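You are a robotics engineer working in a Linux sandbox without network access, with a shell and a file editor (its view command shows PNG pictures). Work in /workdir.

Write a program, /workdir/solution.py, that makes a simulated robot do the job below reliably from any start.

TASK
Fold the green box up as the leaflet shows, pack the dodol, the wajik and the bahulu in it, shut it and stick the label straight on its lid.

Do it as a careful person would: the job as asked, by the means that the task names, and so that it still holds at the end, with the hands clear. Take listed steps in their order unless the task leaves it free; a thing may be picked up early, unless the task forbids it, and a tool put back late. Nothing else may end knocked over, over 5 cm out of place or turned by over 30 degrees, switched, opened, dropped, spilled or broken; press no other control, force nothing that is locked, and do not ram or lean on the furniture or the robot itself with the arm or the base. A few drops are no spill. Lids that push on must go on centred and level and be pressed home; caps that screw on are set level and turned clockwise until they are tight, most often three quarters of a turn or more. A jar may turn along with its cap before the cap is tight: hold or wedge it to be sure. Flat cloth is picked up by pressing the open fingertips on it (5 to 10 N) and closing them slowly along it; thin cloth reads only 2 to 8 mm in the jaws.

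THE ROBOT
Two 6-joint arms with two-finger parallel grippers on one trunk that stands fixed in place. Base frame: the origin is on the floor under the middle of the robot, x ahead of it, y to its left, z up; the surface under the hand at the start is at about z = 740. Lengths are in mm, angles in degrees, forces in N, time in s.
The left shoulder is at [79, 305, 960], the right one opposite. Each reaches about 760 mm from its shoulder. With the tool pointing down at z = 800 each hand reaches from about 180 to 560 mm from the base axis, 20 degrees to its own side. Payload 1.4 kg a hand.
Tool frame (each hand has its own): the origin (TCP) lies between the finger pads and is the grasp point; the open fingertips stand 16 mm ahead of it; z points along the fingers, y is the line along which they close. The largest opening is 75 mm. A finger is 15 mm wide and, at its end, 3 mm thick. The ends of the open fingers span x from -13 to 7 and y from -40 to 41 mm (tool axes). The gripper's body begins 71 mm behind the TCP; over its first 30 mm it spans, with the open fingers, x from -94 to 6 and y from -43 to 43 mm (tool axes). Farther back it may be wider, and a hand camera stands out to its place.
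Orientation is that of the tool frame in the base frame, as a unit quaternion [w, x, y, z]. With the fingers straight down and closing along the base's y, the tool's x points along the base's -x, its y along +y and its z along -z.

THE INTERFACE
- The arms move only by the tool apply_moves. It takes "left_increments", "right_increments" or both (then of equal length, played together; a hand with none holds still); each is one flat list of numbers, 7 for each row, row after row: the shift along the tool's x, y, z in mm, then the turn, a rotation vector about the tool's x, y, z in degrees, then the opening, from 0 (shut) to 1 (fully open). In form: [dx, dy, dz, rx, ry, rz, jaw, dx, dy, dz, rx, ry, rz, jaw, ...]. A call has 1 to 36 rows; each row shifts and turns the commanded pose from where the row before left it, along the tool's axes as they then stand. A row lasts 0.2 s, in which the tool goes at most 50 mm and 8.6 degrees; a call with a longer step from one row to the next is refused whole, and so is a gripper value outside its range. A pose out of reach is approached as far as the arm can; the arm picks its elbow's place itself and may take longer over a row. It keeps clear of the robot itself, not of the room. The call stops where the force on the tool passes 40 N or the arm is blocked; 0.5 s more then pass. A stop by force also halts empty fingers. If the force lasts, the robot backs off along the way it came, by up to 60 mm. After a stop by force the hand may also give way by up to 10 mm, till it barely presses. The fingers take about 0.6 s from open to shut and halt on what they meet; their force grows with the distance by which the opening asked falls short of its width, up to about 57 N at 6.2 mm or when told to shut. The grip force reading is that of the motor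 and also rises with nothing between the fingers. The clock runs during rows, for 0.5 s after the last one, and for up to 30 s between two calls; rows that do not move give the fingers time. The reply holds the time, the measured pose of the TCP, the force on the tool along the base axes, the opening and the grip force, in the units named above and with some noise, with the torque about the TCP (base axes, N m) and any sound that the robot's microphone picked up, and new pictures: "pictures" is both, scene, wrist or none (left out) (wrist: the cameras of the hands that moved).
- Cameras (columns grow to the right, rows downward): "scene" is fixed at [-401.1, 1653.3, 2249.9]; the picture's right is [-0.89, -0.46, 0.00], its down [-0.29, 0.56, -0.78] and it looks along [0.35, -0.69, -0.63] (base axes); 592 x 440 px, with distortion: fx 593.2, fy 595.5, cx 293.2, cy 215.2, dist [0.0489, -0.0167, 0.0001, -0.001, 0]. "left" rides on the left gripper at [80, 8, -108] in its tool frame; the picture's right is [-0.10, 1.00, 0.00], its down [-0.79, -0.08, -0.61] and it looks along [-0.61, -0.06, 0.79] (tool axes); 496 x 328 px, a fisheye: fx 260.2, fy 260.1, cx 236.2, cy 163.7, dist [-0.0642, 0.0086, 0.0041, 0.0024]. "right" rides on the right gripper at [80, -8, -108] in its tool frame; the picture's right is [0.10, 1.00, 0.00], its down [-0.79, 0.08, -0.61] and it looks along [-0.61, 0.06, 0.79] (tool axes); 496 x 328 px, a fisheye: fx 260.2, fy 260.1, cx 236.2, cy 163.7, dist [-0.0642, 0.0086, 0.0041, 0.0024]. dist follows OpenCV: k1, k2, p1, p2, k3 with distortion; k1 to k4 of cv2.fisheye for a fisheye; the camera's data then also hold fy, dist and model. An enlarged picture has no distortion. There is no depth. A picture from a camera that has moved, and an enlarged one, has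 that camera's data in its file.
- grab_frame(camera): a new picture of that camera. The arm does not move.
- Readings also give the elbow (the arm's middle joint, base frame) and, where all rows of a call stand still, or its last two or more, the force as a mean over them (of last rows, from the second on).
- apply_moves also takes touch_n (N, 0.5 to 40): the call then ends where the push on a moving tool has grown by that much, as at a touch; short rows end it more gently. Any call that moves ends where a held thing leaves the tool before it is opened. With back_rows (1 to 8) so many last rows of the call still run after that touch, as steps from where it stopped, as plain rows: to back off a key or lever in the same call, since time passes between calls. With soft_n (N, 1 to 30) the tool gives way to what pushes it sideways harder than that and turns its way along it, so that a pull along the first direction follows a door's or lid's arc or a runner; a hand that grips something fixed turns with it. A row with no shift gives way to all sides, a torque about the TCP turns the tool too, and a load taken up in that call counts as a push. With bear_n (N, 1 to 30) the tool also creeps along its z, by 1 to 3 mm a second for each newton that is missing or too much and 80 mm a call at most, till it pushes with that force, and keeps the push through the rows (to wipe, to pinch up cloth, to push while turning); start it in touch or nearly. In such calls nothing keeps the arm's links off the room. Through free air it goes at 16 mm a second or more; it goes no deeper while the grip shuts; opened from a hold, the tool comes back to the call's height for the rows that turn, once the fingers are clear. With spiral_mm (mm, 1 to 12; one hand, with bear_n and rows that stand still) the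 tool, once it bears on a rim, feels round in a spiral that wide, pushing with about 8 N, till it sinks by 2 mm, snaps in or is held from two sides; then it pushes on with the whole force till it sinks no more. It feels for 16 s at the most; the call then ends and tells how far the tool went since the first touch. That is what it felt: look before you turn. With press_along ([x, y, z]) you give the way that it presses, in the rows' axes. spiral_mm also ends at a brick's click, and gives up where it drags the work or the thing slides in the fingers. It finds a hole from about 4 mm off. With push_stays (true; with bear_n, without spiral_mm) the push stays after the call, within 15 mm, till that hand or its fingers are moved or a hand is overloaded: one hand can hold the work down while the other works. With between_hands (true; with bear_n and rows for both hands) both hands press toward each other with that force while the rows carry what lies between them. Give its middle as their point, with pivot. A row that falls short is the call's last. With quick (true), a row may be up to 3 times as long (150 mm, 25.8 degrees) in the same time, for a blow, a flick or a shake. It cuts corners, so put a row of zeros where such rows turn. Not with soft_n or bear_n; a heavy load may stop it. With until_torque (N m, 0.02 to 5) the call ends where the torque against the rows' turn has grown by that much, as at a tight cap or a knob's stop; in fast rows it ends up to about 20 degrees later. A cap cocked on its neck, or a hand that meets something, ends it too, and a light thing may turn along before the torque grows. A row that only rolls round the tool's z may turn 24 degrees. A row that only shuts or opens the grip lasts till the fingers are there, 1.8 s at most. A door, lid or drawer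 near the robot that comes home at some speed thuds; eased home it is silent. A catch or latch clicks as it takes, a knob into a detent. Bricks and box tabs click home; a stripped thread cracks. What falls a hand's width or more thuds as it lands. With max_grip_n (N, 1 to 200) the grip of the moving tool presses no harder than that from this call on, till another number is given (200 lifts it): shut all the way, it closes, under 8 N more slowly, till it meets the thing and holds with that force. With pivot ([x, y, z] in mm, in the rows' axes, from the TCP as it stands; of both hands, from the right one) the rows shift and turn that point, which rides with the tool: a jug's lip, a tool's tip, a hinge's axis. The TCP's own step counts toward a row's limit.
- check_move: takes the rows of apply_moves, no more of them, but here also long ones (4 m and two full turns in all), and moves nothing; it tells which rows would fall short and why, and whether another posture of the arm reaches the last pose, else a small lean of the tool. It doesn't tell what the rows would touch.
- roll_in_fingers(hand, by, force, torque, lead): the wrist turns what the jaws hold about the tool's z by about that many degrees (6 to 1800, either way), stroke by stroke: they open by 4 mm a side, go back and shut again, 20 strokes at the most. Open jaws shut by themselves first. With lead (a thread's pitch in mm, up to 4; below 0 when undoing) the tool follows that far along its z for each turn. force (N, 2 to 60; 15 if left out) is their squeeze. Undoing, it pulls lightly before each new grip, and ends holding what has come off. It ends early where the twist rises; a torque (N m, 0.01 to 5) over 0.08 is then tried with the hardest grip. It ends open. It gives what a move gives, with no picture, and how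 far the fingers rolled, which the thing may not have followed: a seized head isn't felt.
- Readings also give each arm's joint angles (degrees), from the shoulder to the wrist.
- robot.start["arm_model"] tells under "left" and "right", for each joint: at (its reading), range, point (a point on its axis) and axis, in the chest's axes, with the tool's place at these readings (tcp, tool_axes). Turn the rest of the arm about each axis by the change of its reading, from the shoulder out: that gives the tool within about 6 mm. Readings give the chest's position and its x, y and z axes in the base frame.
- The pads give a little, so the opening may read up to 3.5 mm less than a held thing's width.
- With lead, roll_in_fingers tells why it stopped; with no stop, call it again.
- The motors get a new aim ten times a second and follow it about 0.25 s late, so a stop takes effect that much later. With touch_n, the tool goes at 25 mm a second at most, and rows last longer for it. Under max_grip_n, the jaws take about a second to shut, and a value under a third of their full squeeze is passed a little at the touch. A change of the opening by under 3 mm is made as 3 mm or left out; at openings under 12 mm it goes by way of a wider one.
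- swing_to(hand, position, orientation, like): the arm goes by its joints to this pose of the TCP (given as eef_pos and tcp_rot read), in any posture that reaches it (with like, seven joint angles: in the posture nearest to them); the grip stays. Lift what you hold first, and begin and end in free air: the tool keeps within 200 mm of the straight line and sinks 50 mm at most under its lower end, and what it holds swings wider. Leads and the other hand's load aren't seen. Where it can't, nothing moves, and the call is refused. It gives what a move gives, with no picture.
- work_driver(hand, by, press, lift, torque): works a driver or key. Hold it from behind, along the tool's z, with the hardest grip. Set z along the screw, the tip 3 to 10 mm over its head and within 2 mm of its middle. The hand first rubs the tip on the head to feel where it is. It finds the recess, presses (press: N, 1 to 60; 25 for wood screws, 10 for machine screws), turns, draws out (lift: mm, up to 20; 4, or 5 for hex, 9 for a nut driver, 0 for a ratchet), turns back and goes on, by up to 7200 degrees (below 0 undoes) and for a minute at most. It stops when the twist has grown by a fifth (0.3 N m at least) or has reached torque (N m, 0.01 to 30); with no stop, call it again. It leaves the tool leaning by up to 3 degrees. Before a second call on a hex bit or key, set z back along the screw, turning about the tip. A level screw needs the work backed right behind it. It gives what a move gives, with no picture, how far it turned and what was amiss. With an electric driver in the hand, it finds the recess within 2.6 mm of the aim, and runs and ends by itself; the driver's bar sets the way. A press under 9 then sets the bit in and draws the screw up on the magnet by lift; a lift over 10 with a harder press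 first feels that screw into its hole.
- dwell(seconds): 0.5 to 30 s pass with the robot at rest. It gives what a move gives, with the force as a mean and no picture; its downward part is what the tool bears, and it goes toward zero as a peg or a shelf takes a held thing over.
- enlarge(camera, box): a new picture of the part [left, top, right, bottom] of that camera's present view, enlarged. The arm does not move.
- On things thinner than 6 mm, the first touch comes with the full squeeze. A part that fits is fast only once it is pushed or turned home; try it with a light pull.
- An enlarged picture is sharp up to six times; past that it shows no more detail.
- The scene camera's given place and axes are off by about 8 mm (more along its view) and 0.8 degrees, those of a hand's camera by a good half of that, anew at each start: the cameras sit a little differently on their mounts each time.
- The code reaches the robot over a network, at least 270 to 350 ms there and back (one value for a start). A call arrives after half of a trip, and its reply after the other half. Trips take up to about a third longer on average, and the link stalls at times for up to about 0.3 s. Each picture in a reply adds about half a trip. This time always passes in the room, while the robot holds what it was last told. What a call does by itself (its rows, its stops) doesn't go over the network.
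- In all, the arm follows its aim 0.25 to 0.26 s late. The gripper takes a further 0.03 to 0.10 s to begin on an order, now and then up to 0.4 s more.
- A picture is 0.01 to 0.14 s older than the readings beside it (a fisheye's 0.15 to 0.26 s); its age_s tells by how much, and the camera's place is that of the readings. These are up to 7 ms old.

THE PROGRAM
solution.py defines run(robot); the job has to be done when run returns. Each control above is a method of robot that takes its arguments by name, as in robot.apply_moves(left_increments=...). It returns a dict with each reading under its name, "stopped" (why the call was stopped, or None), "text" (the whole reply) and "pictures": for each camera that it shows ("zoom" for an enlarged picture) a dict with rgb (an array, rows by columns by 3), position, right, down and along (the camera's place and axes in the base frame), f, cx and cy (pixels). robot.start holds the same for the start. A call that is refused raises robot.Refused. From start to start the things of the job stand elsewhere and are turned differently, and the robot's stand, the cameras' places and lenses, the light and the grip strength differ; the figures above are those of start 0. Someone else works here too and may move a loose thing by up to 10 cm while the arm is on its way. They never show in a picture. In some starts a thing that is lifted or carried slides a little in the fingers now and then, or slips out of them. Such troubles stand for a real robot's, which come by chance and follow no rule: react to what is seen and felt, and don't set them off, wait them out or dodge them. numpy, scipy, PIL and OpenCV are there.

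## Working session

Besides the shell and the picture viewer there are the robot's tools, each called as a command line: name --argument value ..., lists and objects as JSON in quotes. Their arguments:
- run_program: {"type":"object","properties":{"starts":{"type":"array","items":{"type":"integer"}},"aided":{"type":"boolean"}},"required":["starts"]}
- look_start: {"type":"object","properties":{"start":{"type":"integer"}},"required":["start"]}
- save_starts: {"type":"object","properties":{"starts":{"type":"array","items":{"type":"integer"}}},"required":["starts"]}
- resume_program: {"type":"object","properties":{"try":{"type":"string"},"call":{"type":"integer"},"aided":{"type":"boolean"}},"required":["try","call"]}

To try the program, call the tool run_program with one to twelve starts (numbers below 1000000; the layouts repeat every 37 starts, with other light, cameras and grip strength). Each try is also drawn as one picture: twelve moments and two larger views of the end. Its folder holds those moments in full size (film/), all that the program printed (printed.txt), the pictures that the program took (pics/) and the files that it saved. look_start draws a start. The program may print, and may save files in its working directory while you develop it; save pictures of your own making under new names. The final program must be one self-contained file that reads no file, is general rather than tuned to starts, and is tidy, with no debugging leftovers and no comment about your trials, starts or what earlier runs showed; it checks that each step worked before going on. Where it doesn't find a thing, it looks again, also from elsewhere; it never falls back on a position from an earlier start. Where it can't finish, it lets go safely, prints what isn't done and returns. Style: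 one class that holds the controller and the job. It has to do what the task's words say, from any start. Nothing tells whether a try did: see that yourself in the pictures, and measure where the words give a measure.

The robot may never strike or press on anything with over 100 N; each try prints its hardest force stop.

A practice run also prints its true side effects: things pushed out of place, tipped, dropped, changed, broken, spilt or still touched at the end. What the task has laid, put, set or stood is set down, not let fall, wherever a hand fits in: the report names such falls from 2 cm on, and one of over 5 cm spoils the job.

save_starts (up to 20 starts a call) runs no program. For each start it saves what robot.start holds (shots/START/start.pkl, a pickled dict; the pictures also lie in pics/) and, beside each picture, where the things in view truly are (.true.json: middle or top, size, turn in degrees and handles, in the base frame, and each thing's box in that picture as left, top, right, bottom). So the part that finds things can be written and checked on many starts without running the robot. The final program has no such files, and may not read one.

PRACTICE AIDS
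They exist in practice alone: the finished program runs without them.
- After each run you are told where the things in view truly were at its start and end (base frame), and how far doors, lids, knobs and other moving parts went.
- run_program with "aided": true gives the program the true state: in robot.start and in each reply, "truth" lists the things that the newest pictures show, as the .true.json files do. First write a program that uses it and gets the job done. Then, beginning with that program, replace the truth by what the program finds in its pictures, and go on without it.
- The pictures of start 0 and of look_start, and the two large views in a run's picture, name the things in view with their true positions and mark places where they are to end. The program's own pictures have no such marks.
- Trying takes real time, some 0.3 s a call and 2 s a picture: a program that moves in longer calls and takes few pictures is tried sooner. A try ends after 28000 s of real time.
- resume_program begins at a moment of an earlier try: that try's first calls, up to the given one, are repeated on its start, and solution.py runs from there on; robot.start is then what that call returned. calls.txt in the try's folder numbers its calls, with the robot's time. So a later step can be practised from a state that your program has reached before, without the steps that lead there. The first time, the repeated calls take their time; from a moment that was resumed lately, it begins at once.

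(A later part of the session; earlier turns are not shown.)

```bash
cd /workdir; cat src/01_const.py src/10_arm.py
```

```text
# The blank, lying flat. Each panel: its parent, the way in which it extends from its crease,
# the crease's distance from the middle along that way, and its outline from crease end to crease end.
HALF_CARD = 1.5
FLOOR_X, FLOOR_Y, WALL = 98.3, 54.1, 63.1
EAR = [(95, 57), (143, 58), (147, 62), (147, 100), (122, 114), (95, 115.2)]
MIDDLE_PANELS = {
    "front": ("floor", -Y, 54.1, [(-97, -54.1), (-97, -117.3), (-11, -117.3), (-7.5, -109.5), (0, -106.5),
                                  (7.5, -109.5), (11, -117.3), (97, -117.3), (97, -54.1)]),
    "back": ("floor", Y, 54.1, [(97, 54.1), (97, 117.2), (-97, 117.2), (-97, 54.1)]),
    "lid": ("back", Y, 117.2, [(88, 117.2), (88, 221.8), (-88, 221.8), (-88, 117.2)]),
    "tuck": ("lid", Y, 221.8, [(83.5, 221.8), (83.5, 262), (81, 271), (75, 277), (67, 280), (-67, 280),
                               (-75, 277), (-81, 271), (-83.5, 262), (-83.5, 221.8)]),
}
SIDE_PANELS = {
    "front ear": ("front", 95, [(x, -y) for x, y in EAR[::-1]]),
    "back ear": ("back", 95, EAR),
    "outer": ("floor", 98.3, [(98.3, -55.5), (161.3, -55.5), (161.3, 55.5), (98.3, 55.5)]),
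    "top": ("outer", 161.3, [(161.3, -53.5), (168.1, -53.5), (168.1, 53.5), (161.3, 53.5)]),
    "inner": ("top", 168.1, [(168.1, -51.5), (232, -49), (232, 49), (168.1, 51.5)]),
    "wing": ("lid", 87, [(87, 118), (100, 123), (115, 132), (130, 146), (143.5, 165), (143.5, 197), (87, 216.8)]),
}
SLOT = [(89, 17), (89, 39.5), (94, 39.5), (94, 17), (89, 17)]

# The sweets in the order of packing, with the hues of their wrappers (0 is red, 1 yellow), and the things' sizes.
SWEETS = {"dodol": (0.15, 0.55), "wajik": (0.55, 1.0), "bahulu": (-0.3, 0.15)}
SWEET, FEEDER, LABEL = np.array([46.0, 85, 18]), np.array([118.0, 120, 75]), np.array([60.0, 80])

# The left gripper's outline as its camera sees it when it is open, from the fingertips.
GRIPPER_OUTLINE = [
    [(6.5, -62, -75), (7.4, -61.1, -71.3), (7.4, -55.1, -56.6), (7.1, -47.6, -38), (6.7, -44.4, -28.9),
     (6, -40.2, -1.3), (6, -37.5, -1.3), (-7.3, -37.5, -1.6), (-37.1, -37.5, -44.1), (-48.4, -37.5, -60.8)],
    [(-36.4, 37.5, -47.6), (-8.8, 37.5, -3.4), (6, 37.5, -1.3), (6, 40.2, -1.3), (7.2, 44.4, -29.9),
     (7.6, 49.8, -44), (7.1, 59.8, -67), (6.4, 60.6, -80.6)],
    [(2.3, -17.9, -88.6), (2.3, -1, -88.6)],
    [(8.4, 3.1, -81.7), (8.5, 21, -81.7)],
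]

PALM = np.array([8.4, 0, -81.7])

# For each joint: how far its motor and its gear give (degrees per N m), and its dead band from friction.
SOFTNESS = 1 / np.radians([80, 80, 80, 10, 10, 10])
GIVE = np.array([0.1, 0.03, 0.04, 0.25, 0.55, 0.4])
DEAD_BAND = np.array([0.22, 0.9, 0.62, 0.63, 0.48, 0.5])
# How far the fingertips may be told beyond what they press on before the robot takes the arm for blocked.
LONGEST_LAG = 132.0
# What is learnt about an arm: joint offsets, pose of its base, pose of its camera, give under load.
ARM_MEAN = np.r_[np.zeros(18), 0, 0, -0.1, 0.6, 0.9, 0]
ARM_SPREAD = np.r_[np.full(6, 3.0), 1, 1, 1, 15, 15, 8, 0.4, 0.4, 0.4, 4, 4, 6, 0.01, 0.2, 0.3, 0.5, 0.5, 0.5]
LOOK_NOISE = np.r_[np.full(3, 0.15), np.full(3, 0.7)]
PLATE = (np.array([-150, -600, 801]), np.array([151, 600, 864]))

# A crease: its stiffness (N mm per degree and mm of length), the share of a bend that stays, the bend
# that springs back whole, and the time in which that part sets too while the bend is held.
CREASE, SET_SHARE, YIELD, CREEP = 0.013, 0.6, 15.0, 10.0
# Flaps that are lifted off the table: their length, and where along the crease they can be taken.
FLAPS = {"front": (63.2, (-72, -45, 45, 72)), "tuck": (58.2, (-48, 0, 48)),
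         **{f"{h} inner": (60.0, (0,)) for h in HANDS}, **{f"{h} wing": (56.5, (181 * SIDE[h],)) for h in HANDS}}
HOLD, PINCH_HOLD, LEVER_PRESS, PINCH_PRESS, SWEET_GRIP, TWIST = 15.0, 7.0, 19.0, 3.8, 4.0, 450.0
FLAP_TIME, WALL_TIME, RIDGE_PRESS = 14, 18, 28.0
# Grips on a sweet: how far the hand leans along it, and how far from its middle it is taken.
GRIP_LEANS, GRIP_OFFSETS = (0, 14, -14, 24, -24, 31, -31, 42, -42, 55, -55), (0, 8, -8, 15, -15, 26, -26)
# How far from the label's middle the fingertips hold it and how far it follows them as they leave; the middle of the shut lid's top.
LABEL_GRIP, LABEL_DRAG, LID = 23.0, 3.0, np.array([0, 1.8, WALL + 2 * HALF_CARD])


class Snag(Exception):
    """A step that did not go as planned."""


def to(goal=None, **more):
    """A waypoint: goal (pose of the fingertips), force, at (where it acts), jaw, step, rows, angles (of the box)."""
    return dict(more, goal=goal)


def aimed(along, x):
    """The turn of a hand with its fingers along a way and its camera toward x."""
    along = unit(along)
    x = unit(x - along * dot(along, np.asarray(x, float))[..., None])
    return np.stack(np.broadcast_arrays(x, np.cross(along, x), along), -1)


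def placed(turn, place, at=(0, 0, 0)):
    """The pose with this turn that puts the hand's point `at` on a place."""
    return pose(turn, place) @ shift(-np.asarray(at, float))


def choices(*lists):
    """All the combinations of some values, as one array for each list."""
    return [v.ravel() for v in np.meshgrid(*(np.asarray(v) for v in lists), indexing="ij")]


def uprights(tilts=(14, 28)):
    """Turns of a hand that points more or less down, and their tilts."""
    tilt, way, roll = choices((0, *tilts), range(0, 360, 45), range(0, 360, 45))
    tilt, way, roll = (v[(tilt > 0) | (way == 0)] for v in (tilt, way, roll))
    return spin(np.c_[cos(way), sin(way), 0 * way], tilt) @ spin(Z, roll) @ spin(Y, 180), tilt


def drag(force):
    """The level part of a force on the box, less the friction that its downward part makes."""
    level = force * (1, 1, 0)
    return level * np.clip(1 + 0.3 * force[..., 2] / (norm(level) + 0.01), 0, 1)[..., None]


def block(place, size):
    return place, size * (-0.5, -0.5, 0), size * (0.5, 0.5, 1)


def box_distance(points, low, high):
    gap = np.maximum(low - points, points - high)
    return norm(np.maximum(gap, 0)) + np.minimum(gap.max(-1), 0)


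class Packer:
    """The controller of the two arms, and the job."""

    def __init__(self, robot):
        self.robot = robot
        self.reply = robot.start
        self.arms = {h: self.read_arm(h) for h in HANDS}
        self.build_blank()
        self.build_gripper()
        self.angles = dict.fromkeys(self.panels, 0.0)
        self.unsure = dict.fromkeys(list(self.panels)[1:], 0.2)
        self.box_places = []
        self.touched = True
        self.looks = []
        self.obstacles = {}
        self.things = {}
        self.packed = {}
        self.failures = {}
        self.table_edge = 0.0
        self.random = np.random.default_rng(0)
        for h in HANDS:
            self.resync(h)

    # ---------------------------------------------------------------- kinematics

    def read_arm(self, h):
        model = self.robot.start["arm_model"][h]
        used = [0, 1, 3, 4, 5, 6]
        chest = np.array(self.robot.start["chest position"]).round(-1)
        a = SimpleNamespace(at=np.array(model["at"])[used], range=np.array(model["range"])[used],
                            points=np.array(model["point"])[used] + chest,
                            axes=unit(np.array(model["axis"])[used]))
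        a.tool = pose(Rotation.from_matrix(np.transpose(model["tool_axes"])).as_matrix(),
                      model["tcp"] + chest) @ shift(0, 0, TIP)
        a.cross = np.cross(np.eye(3), a.axes[:, None])
        a.wrist = a.points[5] + a.axes[5] * dot(a.points[4] - a.points[5], a.axes[5])
        a.ahead = np.cross(a.axes[1], Z) * np.sign(dot(np.cross(a.axes[1], Z), a.points[1] - a.points[0]))
        a.mount = inv(self.read_pose(h)) @ camera_pose(self.robot.start["pictures"][h])
        a.learnt, a.mean, a.weight = ARM_MEAN.copy(), ARM_MEAN.copy(), np.diag(ARM_SPREAD ** -2.0)
        a.jaw, a.load, a.white = self.reply[h + "_grip_width"], 0, None
        a.told, a.adrift = self.read_pose(h), False
        return a

    def read_pose(self, h):
        w, x, y, z = self.reply[h + "_tcp_rot"]
        return pose(Rotation.from_quat([x, y, z, w]).as_matrix(), self.reply[h + "_eef_pos"]) @ shift(0, 0, TIP)

    @staticmethod
    def chain(a, q):
        """Fingertip poses, joint points and joint axes for rows of joint angles."""
        turn, place = np.broadcast_to(np.eye(3), q.shape[:-1] + (3, 3)), np.zeros(3)
        s, c = sin(q - a.at)[..., None, None], cos(q - a.at)[..., None, None]
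        points, axes = [], []
        for i, k in enumerate(a.cross):
            axes.append(turn @ a.axes[i])
            points.append(turn @ a.points[i] + place)
            turn = turn @ (np.eye(3) + s[..., i, :, :] * k + (1 - c[..., i, :, :]) * (k @ k))
            place = points[-1] - turn @ a.points[i]
        return pose(turn, place) @ a.tool, np.stack(points, -2), np.stack(axes, -2)

    def solve(self, a, goal):
        """Joint angles for fingertip poses, and how many degrees they stay within the arm's reach."""
        def signed(u, v, axis):
            return np.degrees(np.arctan2(dot(np.cross(u, v), axis), dot(u, v) - dot(u, axis) * dot(v, axis)))

        def flat(v, ahead=a.ahead):
            return dot(v, ahead) + 1j * v[..., 2]

        wrist = goal[..., :3, :3] @ carry(inv(a.tool), a.wrist) + goal[..., :3, 3]
        ahead = unit((wrist - a.points[0]) * (1, 1, 0))
        roll = goal[..., :3, :3] @ (a.tool[:3, :3].T @ a.axes[5])
        pitch = np.angle(flat(roll, ahead) / flat(a.axes[5]))
        upper, fore = flat(a.points[2] - a.points[1]), flat(a.points[3] - a.points[2])
        reach = (flat(wrist - a.points[0], ahead) - flat(a.points[1] - a.points[0])
                 - flat(a.wrist - a.points[3]) * np.exp(1j * pitch))
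        inner = (abs(reach) ** 2 - abs(upper) ** 2 - abs(fore) ** 2) / (2 * abs(upper * fore))
        elbow = -np.arccos(np.clip(inner, -1, 1)) - np.angle(fore / upper)
        shoulder = np.angle(reach / (upper + fore * np.exp(1j * elbow)))
        sense = a.axes[1:4] @ np.cross(a.ahead, Z)
        q = np.zeros(goal.shape[:-2] + (6,)) + a.at
        q[..., 0] += signed(a.ahead, ahead, a.axes[0])
        q[..., 1:4] += np.degrees(np.stack([shoulder, elbow, pitch - shoulder - elbow], -1)) * np.sign(sense)
        q[..., 3] = wrap(q[..., 3])
        axes = self.chain(a, q)[2]
        q[..., 4] += signed(axes[..., 5, :], roll, axes[..., 4, :])
        tool, _, axes = self.chain(a, q)
        q[..., 5] = wrap(q[..., 5] + signed(tool[..., :3, 0], goal[..., :3, 0], axes[..., 5, :]))
        spare = np.minimum(q - a.range[:, 0], a.range[:, 1] - q).min(-1)
        return q, np.minimum(np.minimum(spare, 162 - q[..., 2]), (0.89 - inner) * 150)

    def torques(self, a, q, force=None, at=None):
        """Joint torques (N m): of the arm's own weight, or of a force at a point of the hand."""
        tool, points, axes = self.chain(a, q)
        if force is not None:
            point = (tool[..., :3, :3] @ at[..., None])[..., 0] + tool[..., :3, 3]
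            return dot(np.cross(point[..., None, :] - points, force[..., None, :]), axes) / 1000
        masses = ((1.2, points[..., 1:3, :].mean(-2), 1), (1.0, points[..., 2:4, :].mean(-2), 2),
                  (0.4, points[..., 4, :], 3), (1.0, carry(tool, (-40, 0, -126)), 5))
        return sum(dot(np.cross(centre[..., None, :] - points, -9.81 * mass * Z), axes) * (np.arange(6) <= link)
                   for mass, centre, link in masses) / 1000

    @staticmethod
    def base(a, learnt):
        return shift(a.points[0]) @ motion(learnt[6:12]) @ shift(-a.points[0])

    def true_pose(self, a, q, learnt):
        """Where the fingertips truly are when the motors of the unloaded arm read q."""
        return self.base(a, learnt) @ self.chain(a, q + learnt[:6] + learnt[18:] * self.torques(a, q))[0]

    def motor_angles(self, h, goal):
        """The readings at which the fingertips truly are at these poses, and the reach to spare."""
        a = self.arms[h]
        true, spare = self.solve(a, inv(self.base(a, a.learnt)) @ goal)
        q = true - a.learnt[:6]
        q = q - a.learnt[18:] * self.torques(a, q)
        return q, np.minimum(spare, np.minimum(q - a.range[:, 0], a.range[:, 1] - q).min(-1))

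    def joints(self, h):
        """The joint angles as read, less what the arm gives under the force that it exerts."""
        a = self.arms[h]
        return self.solve(a, self.read_pose(h))[0] - GIVE * a.push

    def where(self, h):
        """The true pose of the fingertips now."""
        return self.true_pose(self.arms[h], self.joints(h), self.arms[h].learnt)

    def width(self, h):
        return self.reply[h + "_grip_width"]

    # ---------------------------------------------------------------- moving

    def resync(self, h):
        """Takes the hand's present pose for its aim."""
        a = self.arms[h]
        a.effort, a.push, a.sense = np.zeros(7), np.zeros(6), np.zeros(6)
        a.q, a.goal = self.joints(h), self.where(h)

    def anchor(self, h):
        """Tells a free hand an absolute pose, since a call that fell short leaves its commanded pose in doubt."""
        a, (place, turn, joints) = self.arms[h], (self.reply[h + key] for key in ("_eef_pos", "_tcp_rot", "_joint angles"))
        with suppress(self.robot.Refused):
            told = self.read_pose(h)
            self.reply = self.robot.swing_to(hand=h, position=list(place), orientation=list(turn), like=list(joints))
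            a.told, a.adrift = told, False

    def expand(self, h, ways, step):
        """Rows (pose, effort, jaw) that lead the hand through the waypoints. An effort is force, at and twist."""
        a = self.arms[h]
        goal, effort, jaw, rows = a.goal, a.effort, a.jaw, []
        for way in ways if isinstance(ways, list) else [ways]:
            way = way if isinstance(way, dict) else to(way)
            end = goal if way["goal"] is None else way["goal"]
            end_effort = np.r_[way.get("force", effort[:3]), way.get("at", effort[3:6]),
                               way.get("twist", 0 if "force" in way else effort[6])]
            turn, line = six(inv(goal) @ end)[:3], end[:3, 3] - goal[:3, 3]
            if abs(way.get("jaw", jaw) - jaw) >= 3 or way.get("jaw") in (0, OPEN):
                jaw = way["jaw"]
            landing = -line[2] / 6 * (end[2, 3] - abs(end[2, 1]) * jaw / 2 < TABLE + 12)
            n = max(way.get("rows", 1), int(np.ceil(max(norm(line) / way.get("step", step), norm(turn) / 7.5, landing) - 1e-6)))
            for t in np.arange(1, n + 1) / n:
                rows.append((pose(goal[:3, :3] @ spin(turn, t), goal[:3, 3] + line * t), effort + (end_effort - effort) * t, jaw))
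            goal, effort = end, end_effort
        return rows

    def move(self, plans, step=30, **options):
        """Leads one hand or both through their waypoints, allowing for friction and for the soft joints."""
        plans = {h: self.expand(h, ways, step) for h, ways in plans.items()}
        solved = {}
        for h, rows in plans.items():
            a = self.arms[h]
            goals, efforts, _ = map(np.array, zip(*rows))
            q, spare = self.motor_angles(h, goals)
            if spare.min() < -1.5:
                raise Snag(f"the {h} hand can't reach there")
            tips, _, axes = self.chain(a, q)
            pushes = self.torques(a, q, efforts[:, :3], efforts[:, 3:6]) + axes[..., 2] * efforts[:, 6:] / 1000
            lag = norm((self.chain(a, q + pushes * (SOFTNESS + GIVE))[0] - tips)[:, :3, 3])
            solved[h] = q, pushes * LONGEST_LAG / np.maximum(lag, LONGEST_LAG)[:, None]
        orders = {}
        for h, (q, pushes) in solved.items():
            a, orders[h] = self.arms[h], []
            for angles, a.push, (a.goal, a.effort, a.jaw) in zip(q, pushes, plans[h]):
                a.q, a.sense = angles, np.clip(a.sense + (angles - a.q) / 0.25, -1, 1)
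                orders[h].append(self.order(a))
        self.send(orders, **options)

    @staticmethod
    def order(a):
        """The joint angles and the opening that an arm has to be told."""
        return a.q + DEAD_BAND * a.sense + a.push * (SOFTNESS + GIVE), 0 if a.load else a.jaw

    def settle(self, *hands, times=2, within=1.0):
        """Nudges the joints that friction has left off their aim."""
        for _ in range(times):
            orders = {}
            for h in hands:
                a = self.arms[h]
                if norm(a.goal[:3, 3] - self.where(h)[:3, 3]) < within:
                    continue
                off = a.q - self.joints(h)
                further = np.where(off * a.sense > 0, a.sense + off / DEAD_BAND, np.sign(off))
                a.sense = np.where(abs(off) > (0.08, 0.08, 0.08, 0.2, 0.2, 0.3), further, a.sense)
                orders[h] = [self.order(a)]
            if orders:
                self.send(orders)

    def send(self, orders, **options):
        """Plays rows of joint angles and openings. A flap that shifts in the fingers halts a call, which is then taken up again."""
        orders = {**{h: [self.order(a)] for h, a in self.arms.items() if a.push.any()}, **orders}
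        count, aims, done = max(map(len, orders.values())), {}, 0
        for h, order in orders.items():
            a, (q, jaws) = self.arms[h], zip(*order, *order[-1:] * (count - len(order)))
            aims[h] = self.chain(a, np.clip(q, a.range[:, 0] + 0.4, a.range[:, 1] - 0.4))[0], jaws
        while done < count:
            rows, reached = {h: [] for h in aims}, []
            while done < count:
                steps = {h: six(shift(0, 0, TIP) @ inv(self.arms[h].told) @ aims[h][0][done] @ shift(0, 0, -TIP)) for h in aims}
                n = 1 + int(max(max(norm(step[:3]) / 8.5, norm(step[3:]) / 49) for step in steps.values()))
                if len(reached) + n > 36:
                    break
                for h, (poses, jaws) in aims.items():
                    parts = motion(steps[h] * np.arange(n + 1)[:, None] / n)
                    rows[h] += [[*d[3:], *d[:3], min(jaws[done] / OPEN, 1)] for d in six(inv(parts[:-1]) @ parts[1:])]
                    self.arms[h].told = poses[done]
                reached, done = reached + [done] * n, done + 1
            self.reply = self.robot.apply_moves(**{h + "_increments": np.ravel(r).tolist() for h, r in rows.items()}, **options)
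            fault = self.reply["stopped"] or next((k + str(v) for k, v in self.reply.items() if "out of reach" in k), "")
            row = re.search(r"row (\d+).*held thing left", fault)
            for h in aims if fault else ():
                a = self.arms[h]
                a.adrift = a.push.any() or not self.reply["stopped"]
                if self.reply["stopped"]:
                    a.told = self.chain(a, self.solve(a, self.read_pose(h))[0] + GIVE * a.push * 0.7)[0]
            if row and not any(self.arms[h].load for h in aims):
                done = min(reached[min(int(row[1]), len(reached) - 1)], count - 1)
            elif fault:
                for h in aims:
                    self.resync(h)
                raise Snag("the arm stopped: " + fault)

    def await_jaws(self, h):
        """Gives closing fingers the time to meet what is between them."""
        for _ in range(5):
            before = self.width(h)
            self.send({h: [self.order(self.arms[h])]})
            if before - self.width(h) < 0.5:
                return

    def wait(self, seconds):
        self.reply = self.robot.dwell(seconds=seconds)
```

```bash
cd /workdir; cat src/40_fold.py
```

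```text
    # ---------------------------------------------------------------- folding

    @staticmethod
    def set_by(rest, angle, seconds=0):
        """Where a crease rests after it has been held at an angle."""
        slack = YIELD * np.exp(-seconds / CREEP)
        return min(rest, SET_SHARE * (angle + slack)) if angle < -slack else max(rest, SET_SHARE * (angle - slack))

    def moment(self, name, angle, rest=None):
        """The moment (N mm) that holds a crease at an angle."""
        return CREASE * self.panels[name].length * (angle - self.set_by(self.angles[name] if rest is None else rest, angle))

    def flap_angle(self, name):
        return self.angles[name] + (self.angles[name.replace("inner", "top")] if "inner" in name else 0)

    @staticmethod
    def flap_at(name, angle):
        """The crease angles that turn a flap. An inner wall turns about two creases."""
        top = angle ** 3 / 180 ** 2 / 2
        return {name: angle - top, name.replace("inner", "top"): top} if "inner" in name else {name: angle}

    def ears(self, name):
        return [child for child, panel in self.panels.items() if panel.parent == name and "ear" in child]

    def kin(self, name):
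        """The panels that fingers may touch when they take a flap."""
        return [name, self.panels[name].parent, *(ear for ear in self.ears(name) if self.angles[ear] < 20)]

    def lever_step(self, name, top):
        """One finger presses on a flat flap's crease, the other takes its edge, and the hand tips it up."""
        panel, (length, spots) = self.panels[name], FLAPS[name]
        spot, flip, lean = choices(spots, (1, -1), (0, 8, -8))
        crease, x = panel.hinge + panel.axis * spot[:, None] + Z * HALF_CARD, panel.axis * flip[:, None]
        turns = aimed(-Z * cos(lean[:, None]) + x * sin(lean[:, None]), x)
        outward = np.sign(turns[:, :, 1] @ panel.way)
        rest = max(self.flap_angle(name), 0)
        depth = length * sin(rest)

        def on(angle, along, up=0, jaw=None, share=1.0, **more):
            heel = along * (np.exp(1j * np.radians(angle)) if along > 0 else 1)
            span = length * np.exp(1j * np.radians(angle)) - heel
            jaw = jaw or np.sqrt(abs(span) ** 2 - depth ** 2)
            tilt = np.degrees(np.angle(span) - np.arcsin(depth / abs(span))) - 3
            at = np.c_[-6.3 * np.sign(lean), -outward * jaw / 2, 0 * lean]
            goal = placed(spin(panel.axis, tilt) @ turns, crease + panel.way * heel.real + Z * (heel.imag + up), at)
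            return to(goal, jaw=jaw, at=at * (1, share, 1), angles={name: angle}, **more)

        start, share = length * cos(rest) + 6.5 - OPEN, self.random.uniform(0.5, 0.75)
        lift = [on(rest + top * t, min(start + 2.5, -3) * (1 - t)) for t in np.linspace(0, 1, 7)[1:]]
        step = self.step(
            "lever " + name, self.lever, abs(lean) / 1.5, self.kin(name),
            above=[on(rest, start, 50, OPEN)], near=[on(rest, start, 9, OPEN)],
            press=[on(rest, start, 0, OPEN, 0.2, force=-3 * Z, rows=2), to(rows=2),
                   on(rest, start, 0, OPEN, share, force=-LEVER_PRESS * Z, rows=2), on(rest, start + 2.5, share=share, rows=4)],
            lift=lift, leave=[on(rest + top, -6, 0, OPEN, force=0 * Z, rows=2), on(rest + top / 2, -8, 8, OPEN), on(rest + 8, start, 60, OPEN)])
        step.phases["lift"] = [dict(way, jaw=0) for way in [dict(step.phases["press"][-1], rows=2), *lift]]
        step.seconds = 8
        step.after, step.disturbs = {name: self.set_by(rest, rest + top, step.seconds)}, self.ears(name)
        return step

    def lever(self, job):
        self.begin(job)
        self.play(job, "near")
        self.settle(job.hand)
        self.play(job, "press", max_grip_n=200)
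        self.play(job, "lift", max_grip_n=self.random.uniform(9, 12.5))
        self.wait(job.step.seconds)
        self.play(job, "leave", max_grip_n=200)

    def pinch_ways(self, name, spots, leans, angle=90.0, depth=30.0, held=False):
        """Waypoints that close a hand on a raised flap and stand it at an angle; the grip on it; the costs."""
        panel, rest = self.panels[name], self.flap_angle(name)
        length = FLAPS[name][0]
        spot, flip, lean = choices(spots, (1, -1), leans)
        x = panel.axis * flip[:, None]
        turns = aimed(-panel.way * cos(lean[:, None]) + x * sin(lean[:, None]), x)
        outward = -np.sign(turns[:, 2, 1])
        frame = self.folded(self.flap_at(name, angle))[name]

        def at_edge(a, deep, jaw, clear=0, **more):
            edge = carry(self.folded(self.flap_at(name, a))[name], panel.hinge + panel.way * length + panel.axis * spot[:, None])
            at = np.c_[-6.3 * np.sign(lean), outward * (jaw / 2 - clear), 0 * lean]
            goal = placed(frame[:3, :3] @ turns, edge - frame[:3, :3] @ panel.way * deep, at)
            low = 2 - goal[:, 2, 3] + abs(goal[:, 2, 1]) * jaw / 2 + abs(goal[:, 2, 0]) * 6.3
            return to(goal @ shift(np.outer(np.maximum(low, 0) / goal[:, 2, 2].clip(max=-0.3), Z)), jaw=jaw,
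                      angles=self.flap_at(name, a), **more)

        if rest < angle - 22:
            depth = min(depth, length * sin(rest))
            stages = np.linspace(rest, angle, 2 + int((angle - rest) / 11))
            spans = depth / np.tan(np.radians(stages + 90 - angle))
            wide = min(spans[0] + 28, OPEN)
            ways = [at_edge(rest, deep, wide, 12) for deep in (-22, depth)]
            ways += [at_edge(a, depth, np.clip(span + 4, 14, wide - 8), -1.5, force=-PINCH_PRESS * Z, rows=2) for a, span in zip(stages, spans)]
        else:
            slant = depth * np.tan(np.radians(min(rest - angle, 55)))
            ways = [at_edge(rest, deep, 36 + abs(slant), 18 + max(slant, 0)) for deep in (-22, depth)]
        ways += [to(rows=2), at_edge(angle, depth, 0, rows=3), to(force=-PINCH_PRESS * Z * (not held), rows=2)]
        return ways, inv(frame) @ ways[-2]["goal"], abs(lean) / 5 + abs(angle - 90) / 8

    def pinch(self, job):
        h, thick = job.hand, 5 + 8 * ("outer" in job.step.title)
        self.play(job, "pinch", max_grip_n=200)
        for _ in range(2):
            if self.width(h) > thick:
                self.await_jaws(h)
            if self.width(h) > thick:
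                self.move({h: to(jaw=self.width(h) + 8, rows=3)})
                self.settle(h, times=1)
                self.move({h: to(jaw=0, rows=5)})
        if not 0.8 < self.width(h) < thick + 3:
            raise Snag("the flap is not in the fingers")
        planned = self.arms[job.hand].goal
        off = self.where(job.hand)[:3, 3] - planned[:3, 3]
        job.place, job.slip = shift(off * (1, 1, 0)) @ job.place, shift(planned[2, :3] * off[2])

    def letting_go(self, name, grip, angles):
        frame = self.folded(angles)[name]
        along = frame[:3, :3] @ self.panels[name].way
        return [to(frame @ grip, jaw=0, angles=angles, force=0 * Z), to(jaw=34, rows=2), to(shift(along * 55) @ frame @ grip)]

    def fold_step(self, name, peak, seconds, angle):
        """A hand pinches a raised flap and bends it over, against the table."""
        ways, grip, costs = self.pinch_ways(name, FLAPS[name][1], (0, 15, -15, 30, -30, 42, -42), angle)
        rest = self.set_by(self.flap_angle(name), peak - 15 * ("inner" in name), seconds)

        def at(a):
            angles = self.flap_at(name, a)
            frame = self.folded(angles)[name]
            moment = self.moment(name, angles[name]) * (a > rest)
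            hinge = carry(inv(grip), self.panels[name].hinge + self.panels[name].axis * (grip[:, :3, 3] @ self.panels[name].axis)[:, None, None])
            lever = (inv(frame @ grip)[:, :3, :3] @ self.panels[name].way) * -moment / PINCH_PRESS
            return to(frame @ grip, jaw=0, angles=angles, force=-PINCH_PRESS * Z, at=hinge[:, 0] + lever)

        loose = max(min(angle, rest + 35), rest)
        step = self.step(
            f"fold {name} from {angle} to {peak}", self.fold, costs, self.kin(name), above=ways[:1], pinch=ways[1:],
            over=[at(a) for a in np.linspace(angle, peak, 2 + int((peak - angle) / 14))[1:]],
            back=[at(a) for a in np.linspace(peak, loose, 2 + int((peak - loose) / 20))[1:]],
            leave=self.letting_go(name, grip, self.flap_at(name, loose)))
        step.seconds, step.after = seconds, self.flap_at(name, rest)
        step.disturbs = self.ears(name)
        return step

    def fold(self, job):
        self.begin(job)
        self.pinch(job)
        self.play(job, "over")
        if job.step.seconds:
            self.settle(job.hand, times=1, within=4)
            self.wait(job.step.seconds)
        self.play(job, "back")
        self.play(job, "leave")

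    def handles(self):
        """Grips on the standing flaps, by which the box can be slid."""
        steps, flat = [], self.angles["back"] < 70
        for name, cost in (("front", 0), *((h + " inner", 12 * flat) for h in HANDS), ("tuck", 24)):
            rest = self.flap_angle(name)
            if rest < 13 or self.folded()[self.panels[name].line[-2 - ("inner" in name)]][2, 2] < cos(12):
                continue
            for angle in (56, 64) if rest < 30 or cost else (90, 70) if rest < 70 else (90,):
                ways, grip, costs = self.pinch_ways(name, FLAPS[name][1], (0, 17, -17, 32, -32), angle)
                steps.append(self.step("slide by " + name, self.slide, costs + cost + 14 * (rest < 30), self.kin(name), above=ways[:1],
                                       pinch=ways[1:], leave=self.letting_go(name, grip, self.flap_at(name, angle))))
                steps[-1].after = self.flap_at(name, self.set_by(rest, angle, 6))
        return steps + [self.wall_handle(side) for side in HANDS if self.flap_angle(side + " inner") > 170]

    def wall_handle(self, side, press=PINCH_PRESS):
        y, flip, lean = choices((0, -14, -28), (1, -1), (0, 17, -17, 32, -32))
        x = Y * flip[:, None]
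        goals = pose(aimed(-Z * cos(lean[:, None]) + x * sin(lean[:, None]), x), np.c_[0 * y - 95 * SIDE[side], y, 0 * y + 42])
        return self.step(f"slide by {side} outer", self.slide, abs(lean) / 5 + abs(y) / 12, self.side_wall(side),
                         above=[to(shift(0, 0, 48) @ goals, jaw=36)],
                         pinch=[to(goals, force=-press * Z * (press > PINCH_PRESS)), to(rows=2), to(jaw=0, rows=3), to(force=-press * Z, rows=2)],
                         leave=[to(force=0 * Z), to(jaw=34, rows=2), to(shift(0, 0, 55) @ goals)])

    def steadied(self, step, side):
        """Has the other hand hold the box by the far side wall during a step, if that wall stands."""
        if self.flap_angle(OTHER[side] + " inner") > 165:
            step.holders, step.hold = self.wall_handle(OTHER[side], PINCH_HOLD), PINCH_HOLD
        return step

    def side_wall(self, side):
        return [name for name in self.panels if side in name and "wing" not in name]

    def against(self, name, angles, turns, points):
        """Poses in which shut fingers lie against the outer face of a panel, and how far they had to give way."""
        panel, frame = self.panels[name], self.folded(angles)[name]
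        goals = pose(turns, carry(frame, points))
        balls, radii = carry(inv(frame) @ goals, self.fingers[:, :3]), self.fingers[:, 3]
        inside = (balls[..., :2] @ panel.normals.T < panel.limits + radii[:, None]).all(-1)
        depth = np.where(inside, balls[..., 2] + radii, 0).max(-1)
        goals = shift(-frame[:3, 2] * depth[:, None]) @ goals
        goals[:, 2, 3] = np.maximum(goals[:, 2, 3], 8)
        return goals, depth

    def push_step(self, name, peak, seconds):
        """Shut fingers push a standing flap over, while the other hand holds the box."""
        panel, rest = self.panels[name], self.angles[name]
        if "ear" in name:
            radius, spots = 40, (82 * np.sign(panel.outline[0, 1]) * panel.axis[1],)
        else:
            radius, spots = FLAPS[name][0] - 16, FLAPS[name][1]
        turns, tilts = uprights((14, 28, 40, 50))
        k, spot, follow = choices(range(len(turns)), spots, (0, 0.4, 0.8) if "ear" in name else (0,))
        axis = self.folded()[name][:3, :3] @ panel.axis
        points = (panel.hinge + panel.way * radius + panel.axis * spot[:, None]) * (1, 1, 0)
        after = self.set_by(rest, peak, seconds)
        depths = []

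        def at(a, clear=0, up=0, share=None):
            angles = {name: a, "back": self.angles["back"] + 6 * cos(a) * (panel.parent == "back" and share is None and not clear)}
            goals, depth = self.against(name, angles, spin(axis, follow * (a - peak)) @ turns[k], points)
            normal = self.folded(angles)[name][:3, 2]
            depths.append(depth)
            force = self.moment(name, a) if share is None else self.moment(name, peak) * share
            return to(shift(-unit(normal * (1, 1, 0.01)) * clear) @ goals @ shift(0, 0, -up), jaw=0, angles=angles, force=normal * force / radius)

        start, angles = [at(rest, 18, 55), at(rest, 14)], np.linspace(rest, peak, 10)
        over = [at(a) for a in angles]
        step = self.step(
            "push " + name, self.push, tilts[k] / 5 + np.max(depths, 0) / 3, (name,), True, above=start[:1],
            over=start[1:] + over,
            leave=[at(after + (peak - after) * t, share=t) for t in (0.66, 0.33, 0)] + [at(after - 4, 8, share=0), at(after - 4, 8, 65, 0)])
        step.holds, step.after = dict(over=seconds), {name: after}
        step.disturbs = [panel.parent, name.split()[0] + " wing"] if "ear" in name else ()
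        return step

    def back_step(self, meet):
        """Shut fingers push the back wall over from behind. Until they meet it at an angle, the hand brushes the lid along."""
        panel, rest, peak = self.panels["back"], self.angles["back"], 146
        turns, tilts = uprights((14, 26, 38))
        k, spot = choices(range(len(turns)), (0, 32, -32, 60, -60, 80, -80))
        points = panel.hinge * Y + 48 * Y + X * spot[:, None]
        after, meet = self.set_by(rest, peak, WALL_TIME), max(meet, rest)

        def at(a, share):
            angles = {"back": a, "lid": self.angles["lid"] + max(a - 115, 0) / 6}
            force = self.folded(angles)["back"][:3, 2] * self.moment("back", peak) * share / 30
            return to(self.against("back", angles, turns[k], points)[0], jaw=0, angles=angles, force=force)

        first = at(meet, 0)["goal"]
        balls, radii = self.hand_balls("left", first, 0), self.radii[:len(self.hand)]
        behind = np.minimum(balls[..., 2] / np.tan(np.radians(rest)), 168 * cos(rest) + 58 * max(cos(rest + self.angles["tuck"]), 0))
        clear = shift(np.outer((FLOOR_Y + behind + (radii + 14) / sin(rest) - balls[..., 1]).max(1), Y)) @ first
        above = to(shift(0, 45 * cos(rest), 45) @ clear, jaw=0, force=0 * Z)
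        step = self.step(
            "push back", self.push, tilts[k] / 8 + abs(spot) / 30, ("back", "lid"), True, above=[above],
            over=[to(clear)] + [at(a, (a - 55) / (peak - 55)) for a in np.linspace(meet, peak, 5)],
            leave=[at(a, (a - after) / (peak - after)) for a in np.linspace(peak, meet, 3)[1:]]
            + [to(clear, force=0 * Z, angles={}), dict(above, angles={})])
        step.holds, step.after, step.disturbs = dict(over=WALL_TIME), {"back": after}, ["lid", *self.ears("back")]
        step.hold = 18.0
        return step

    def push(self, job):
        self.begin(job)
        self.hold(job)
        self.bend(job)

    def linked(self, name, grip, angles, rests, press=0.0):
        """A waypoint for a hand that holds a panel and bends the parallel creases that lead to it."""
        frames, axis = self.folded(angles), self.panels[name].axis
        rests.update({k: self.set_by(rest, angles[k]) for k, rest in rests.items()})
        hinges = np.array([carry(frames[k], self.panels[k].hinge) for k in rests])
        moments = np.array([self.moment(k, angles[k], rest) for k, rest in rests.items()])
        levers, goal = np.cross(axis, hinges[-1] - hinges), frames[name] @ grip
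        force = np.linalg.solve(levers.T @ levers + 150 * np.eye(3), levers.T @ (moments - moments[-1]) - 150 * press * Z)
        point = hinges[-1] + np.cross(force, axis) * moments[-1] / max(force @ force, 4) + axis * (goal[:, :3, 3] @ axis)[:, None]
        return to(goal, jaw=0, angles=angles, force=force, at=carry(inv(goal), point[:, None])[:, 0])

    def lift_step(self, slope, peak, last):
        """A hand takes the tuck and draws lid and back wall up by it, like one taut strut."""
        back, lid = self.angles["back"], self.angles["lid"]
        slope = max(slope, back + lid + self.angles["tuck"] - 10)
        ways, grip, costs = self.pinch_ways("tuck", (0, 28, -28, 52, -52), (0, 14, -14, 28, -28, 40, -40), slope - back - lid, 34, True)

        def at(a, pull):
            angles = {"back": a, "lid": lid + (a - back) / 11 * (pull > 1)}
            angles["tuck"] = np.interp(a, (back, back + 45, peak), (slope, slope + 14, last)) - a - angles["lid"]
            frame = self.folded(angles)["lid"][:3, :3]
            force = frame @ (0, pull * min(a / 60, 1), self.moment("back", a) / 200 * (pull > 1) + 0.2)
            return to(self.folded(angles)["tuck"] @ grip, jaw=0, angles=angles, force=force)

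        rest = self.set_by(back, peak)
        leave = [at(a, 1) for a in np.linspace(peak, rest + 8, 4)[1:]]
        step = self.step("lift the lid", self.bend_by_pinch, costs, ("tuck",), True, above=ways[:1], pinch=ways[1:],
                         over=[at(a, 2.5) for a in np.linspace(back, peak, 10)[1:]],
                         leave=leave + self.letting_go("tuck", grip, leave[-1]["angles"]))
        step.holds, step.after, step.disturbs = dict(over=0), {"back": rest - 12}, ["lid", "tuck", *self.ears("back")]
        return step

    def bend_by_pinch(self, job):
        self.begin(job)
        self.hold(job)
        self.pinch(job)
        self.bend(job)

    def raise_step(self, side, slope):
        """A hand pinches an inner wall and stands its outer wall up."""
        name, outer = side + " inner", side + " outer"
        ways, grip, costs = self.pinch_ways(name, (0, 22, -22), (0, 15, -15, 28, -28, 40, -40))
        fold = self.flap_angle(name)

        def at(a, top):
            return {outer: a, **self.flap_at(name, top - a)}

        rests = {k: self.angles[k] for k in (outer, name)}
        over = [self.linked(name, grip, at(92 * t, 90 + (slope - 90) * t), rests, PINCH_PRESS) for t in np.linspace(0, 1, 8)[1:]]
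        rest = self.set_by(0, 92, 4)
        step = self.step(
            "raise " + side, self.bend_by_pinch, costs + (120 - slope) / 3, (name,), True, above=ways[:1], pinch=ways[1:],
            over=over, leave=self.letting_go(name, grip, at(rest + 4, min(rest + fold, slope))))
        step.holds, step.after = dict(over=4), {outer: rest}
        return self.steadied(step, side)

    def roll_step(self, side):
        """One finger rolls the inner wall in and the other backs the outer wall. The hand leans along
        the wall so far that its palm then bears on the wall's top and presses the tabs home."""
        name, outer = side + " inner", side + " outer"
        panel, fold, start = self.panels[name], self.flap_angle(name), self.angles[outer]
        lean, tilt = choices((44, 48, 52), (25, 15))
        turns = aimed(-Z * cos(lean[:, None]) + Y * sin(lean[:, None]), -Y)
        spot = -30 - (turns @ PALM)[:, 1]

        def at(a, bent, radius, jaw, share, push=0, down=0, clear=0, up=0, **more):
            angles = {outer: a, **self.flap_at(name, bent)}
            frame = self.folded(angles)[name]
            point = carry(frame, panel.hinge * X + panel.way * radius + Y * spot[:, None])
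            tip = np.array([6.3, -SIDE[side] * (jaw / 2 + 2.7 * (a + bent < 170)), 0])
            goal = placed(spin(panel.axis, -tilt * share) @ turns, point + panel.way * clear + Z * up, tip)
            return to(goal, jaw=jaw, angles=angles, at=tip, force=frame[:3, 2] * push - Z * down, **more)

        def palm(up, jaw, down=0, **more):
            goal = placed(turns, panel.way * 95 - 30 * Y + Z * (WALL + 5 + up), PALM)
            return to(goal, jaw=jaw, angles={outer: 90, **self.flap_at(name, 180), "front": 90}, at=PALM,
                      force=0.4 * Y * max(down - 4, 0) - Z * down, **more)

        step = self.step(
            "roll " + side, self.roll, (lean - 44) / 2 + (25 - tilt) / 3, self.side_wall(side), True,
            above=[at(start, fold, 38, 66, 1, clear=14, up=45)],
            over=[at(start, fold, 38, 66, 1, clear=14), at((start + 80) / 2, fold + 8, 38, 66, 1, 0.6),
                  at(80, max(fold + 16, 60), 38, 66, 1, 1), at(85, max(fold + 20, 80), 38, 66, 1, 1.6), at(88, 100, 38, 66, 1, 2)],
            down=[at(90, 106, 40, 50, 1, down=3, rows=3), at(90, 120, 45, 48, 0.5, down=4, rows=2), at(90, 135, 52, 45, 0.2, down=5, rows=3),
                  at(90, 144, 56, 41, 0, down=5, rows=3), to(rows=2)],
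            squeeze=[at(90, 154, 50, 30, 0, down=3, rows=2), at(90, 165, 47, 20, 0, down=3, rows=2), palm(5, 0, 2, rows=5)],
            press=[palm(4, 13, rows=3), palm(0, 13, 4, rows=2), palm(0, 13, RIDGE_PRESS, rows=7)],
            leave=[palm(0, 13, rows=5), palm(4, 30, rows=2), palm(80, 30)])
        step.after = {outer: 90, **self.flap_at(name, 180)}
        step.mishaps = [{outer: 51, side + " top": top, name: 72} for top in (12, 35, 50)]
        return self.steadied(step, side)

    def roll(self, job):
        self.begin(job)
        self.hold(job)
        for phase in ("over", "down", "squeeze", "press", "leave"):
            self.play(job, phase, max_grip_n=200)
        self.end(job)

    def flap_steps(self, name, enough, peak=0, seconds=0):
        """The steps, each with its rank, that bring a flap nearer to standing."""
        angle = self.flap_angle(name)
        if angle > enough:
            return []
        if angle < 13:
            return [(rank, self.lever_step, name, top) for rank, top in ((2, 48), (4, 38), (12, 28))]
        if angle < 38:
            return [(rank, self.fold_step, name, top, seconds * (top == peak), start)
                    for rank, start, top in ((0, 56, peak), (0.5, 56, 95), (2, 66, peak), (2.5, 66, 100), (9, 84, 95))]
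        return [(0, self.fold_step, name, peak, seconds, start) for start in (90, 72)] + [(1, self.push_step, name, peak, seconds)]

    def side_steps(self, side):
        """The steps, each with its rank, that bring a side wall on once its ears are in."""
        if self.angles[side + " outer"] > 40:
            return [(0, self.roll_step, side)] * int(self.flap_angle(side + " inner") < 170)
        return self.flap_steps(side + " inner", 35, 112) or [(0, self.raise_step, side, slope) for slope in (120, 100)]

    def folding_steps(self):
        """The steps that can come next, each with its rank. There are none once the tray stands."""
        a, steps = self.angles, []
        flat = [side for side in HANDS if a[side + " outer"] < 20]
        if a["back"] < 13:
            steps = [step for name in ("left inner", "right inner", "tuck") for step in self.flap_steps(name, 13)]
            steps += self.flap_steps("front", 78, 142, WALL_TIME)
        if len(flat) == 2:
            if not steps and a["back"] < 32:
                steps = [(0, self.lift_step, 56, 120, 116), (1, self.lift_step, 56, 113, 104), (3, self.lift_step, 64, 113, 104)]
            if not steps and a["back"] < 74 and max(a[ear] for ear in self.ears("back")) < 25:
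                steps = [(0, self.back_step, 104), (3, self.back_step, 117)]
            if not steps and max(a[ear] for ear in self.ears("front")) < 25:
                steps = self.flap_steps("front", 76, 142, WALL_TIME)
        ears = [[f"{side} {end} ear" for end in ("back", "front") if a[f"{side} {end} ear"] < 57] for side in flat]
        steps = steps or [(rank, self.push_step, names[0], peak, 10) for names in ears if names for rank, peak in ((0, 126), (1, 112))]
        begun = [side for side in HANDS if 35 < self.flap_angle(side + " inner") < 170 and side not in flat]
        steps = steps or [step for side in begun or HANDS for step in self.side_steps(side)]
        return [(rank, make(*args)) for rank, make, *args in steps]

    def advance(self, steps, move=False):
        """Does the best of some steps that can be done. Where there is no good one, or if told to, it moves the box."""
        ranked = sorted(((rank + 3 * self.failures.get(step.title, 0), step) for rank, step in steps), key=lambda s: s[0])

        def first(steps):
            return next(filter(None, (self.arrange(step, self.box) for step in steps if not move)), None)

        safe = self.box_room(self.box[None])[0, -2:].min() > -20
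        job = (safe and first(step for rank, step in ranked if rank < 10) or self.shift_for([step for rank, step in steps if rank < 10])
               or first(step for rank, step in ranked))
        if not job:
            raise Snag("no step can be done with the box where it is")
        before = dict(self.angles)
        try:
            job.step.run(job)
        except Snag as snag:
            self.recover(snag)
        self.inspect(job.hand, job.step.after, job.step.disturbs, job.step.mishaps)
        if hasattr(job, "way"):
            self.failures = {}
        elif all(abs(self.angles[name] - before[name]) < 3 for name in job.step.after):
            self.failures[job.step.title] = self.failures.get(job.step.title, 0) + 1

    def fold_tray(self):
        steps = self.folding_steps()
        if steps:
            self.advance(steps)
        return not steps
```

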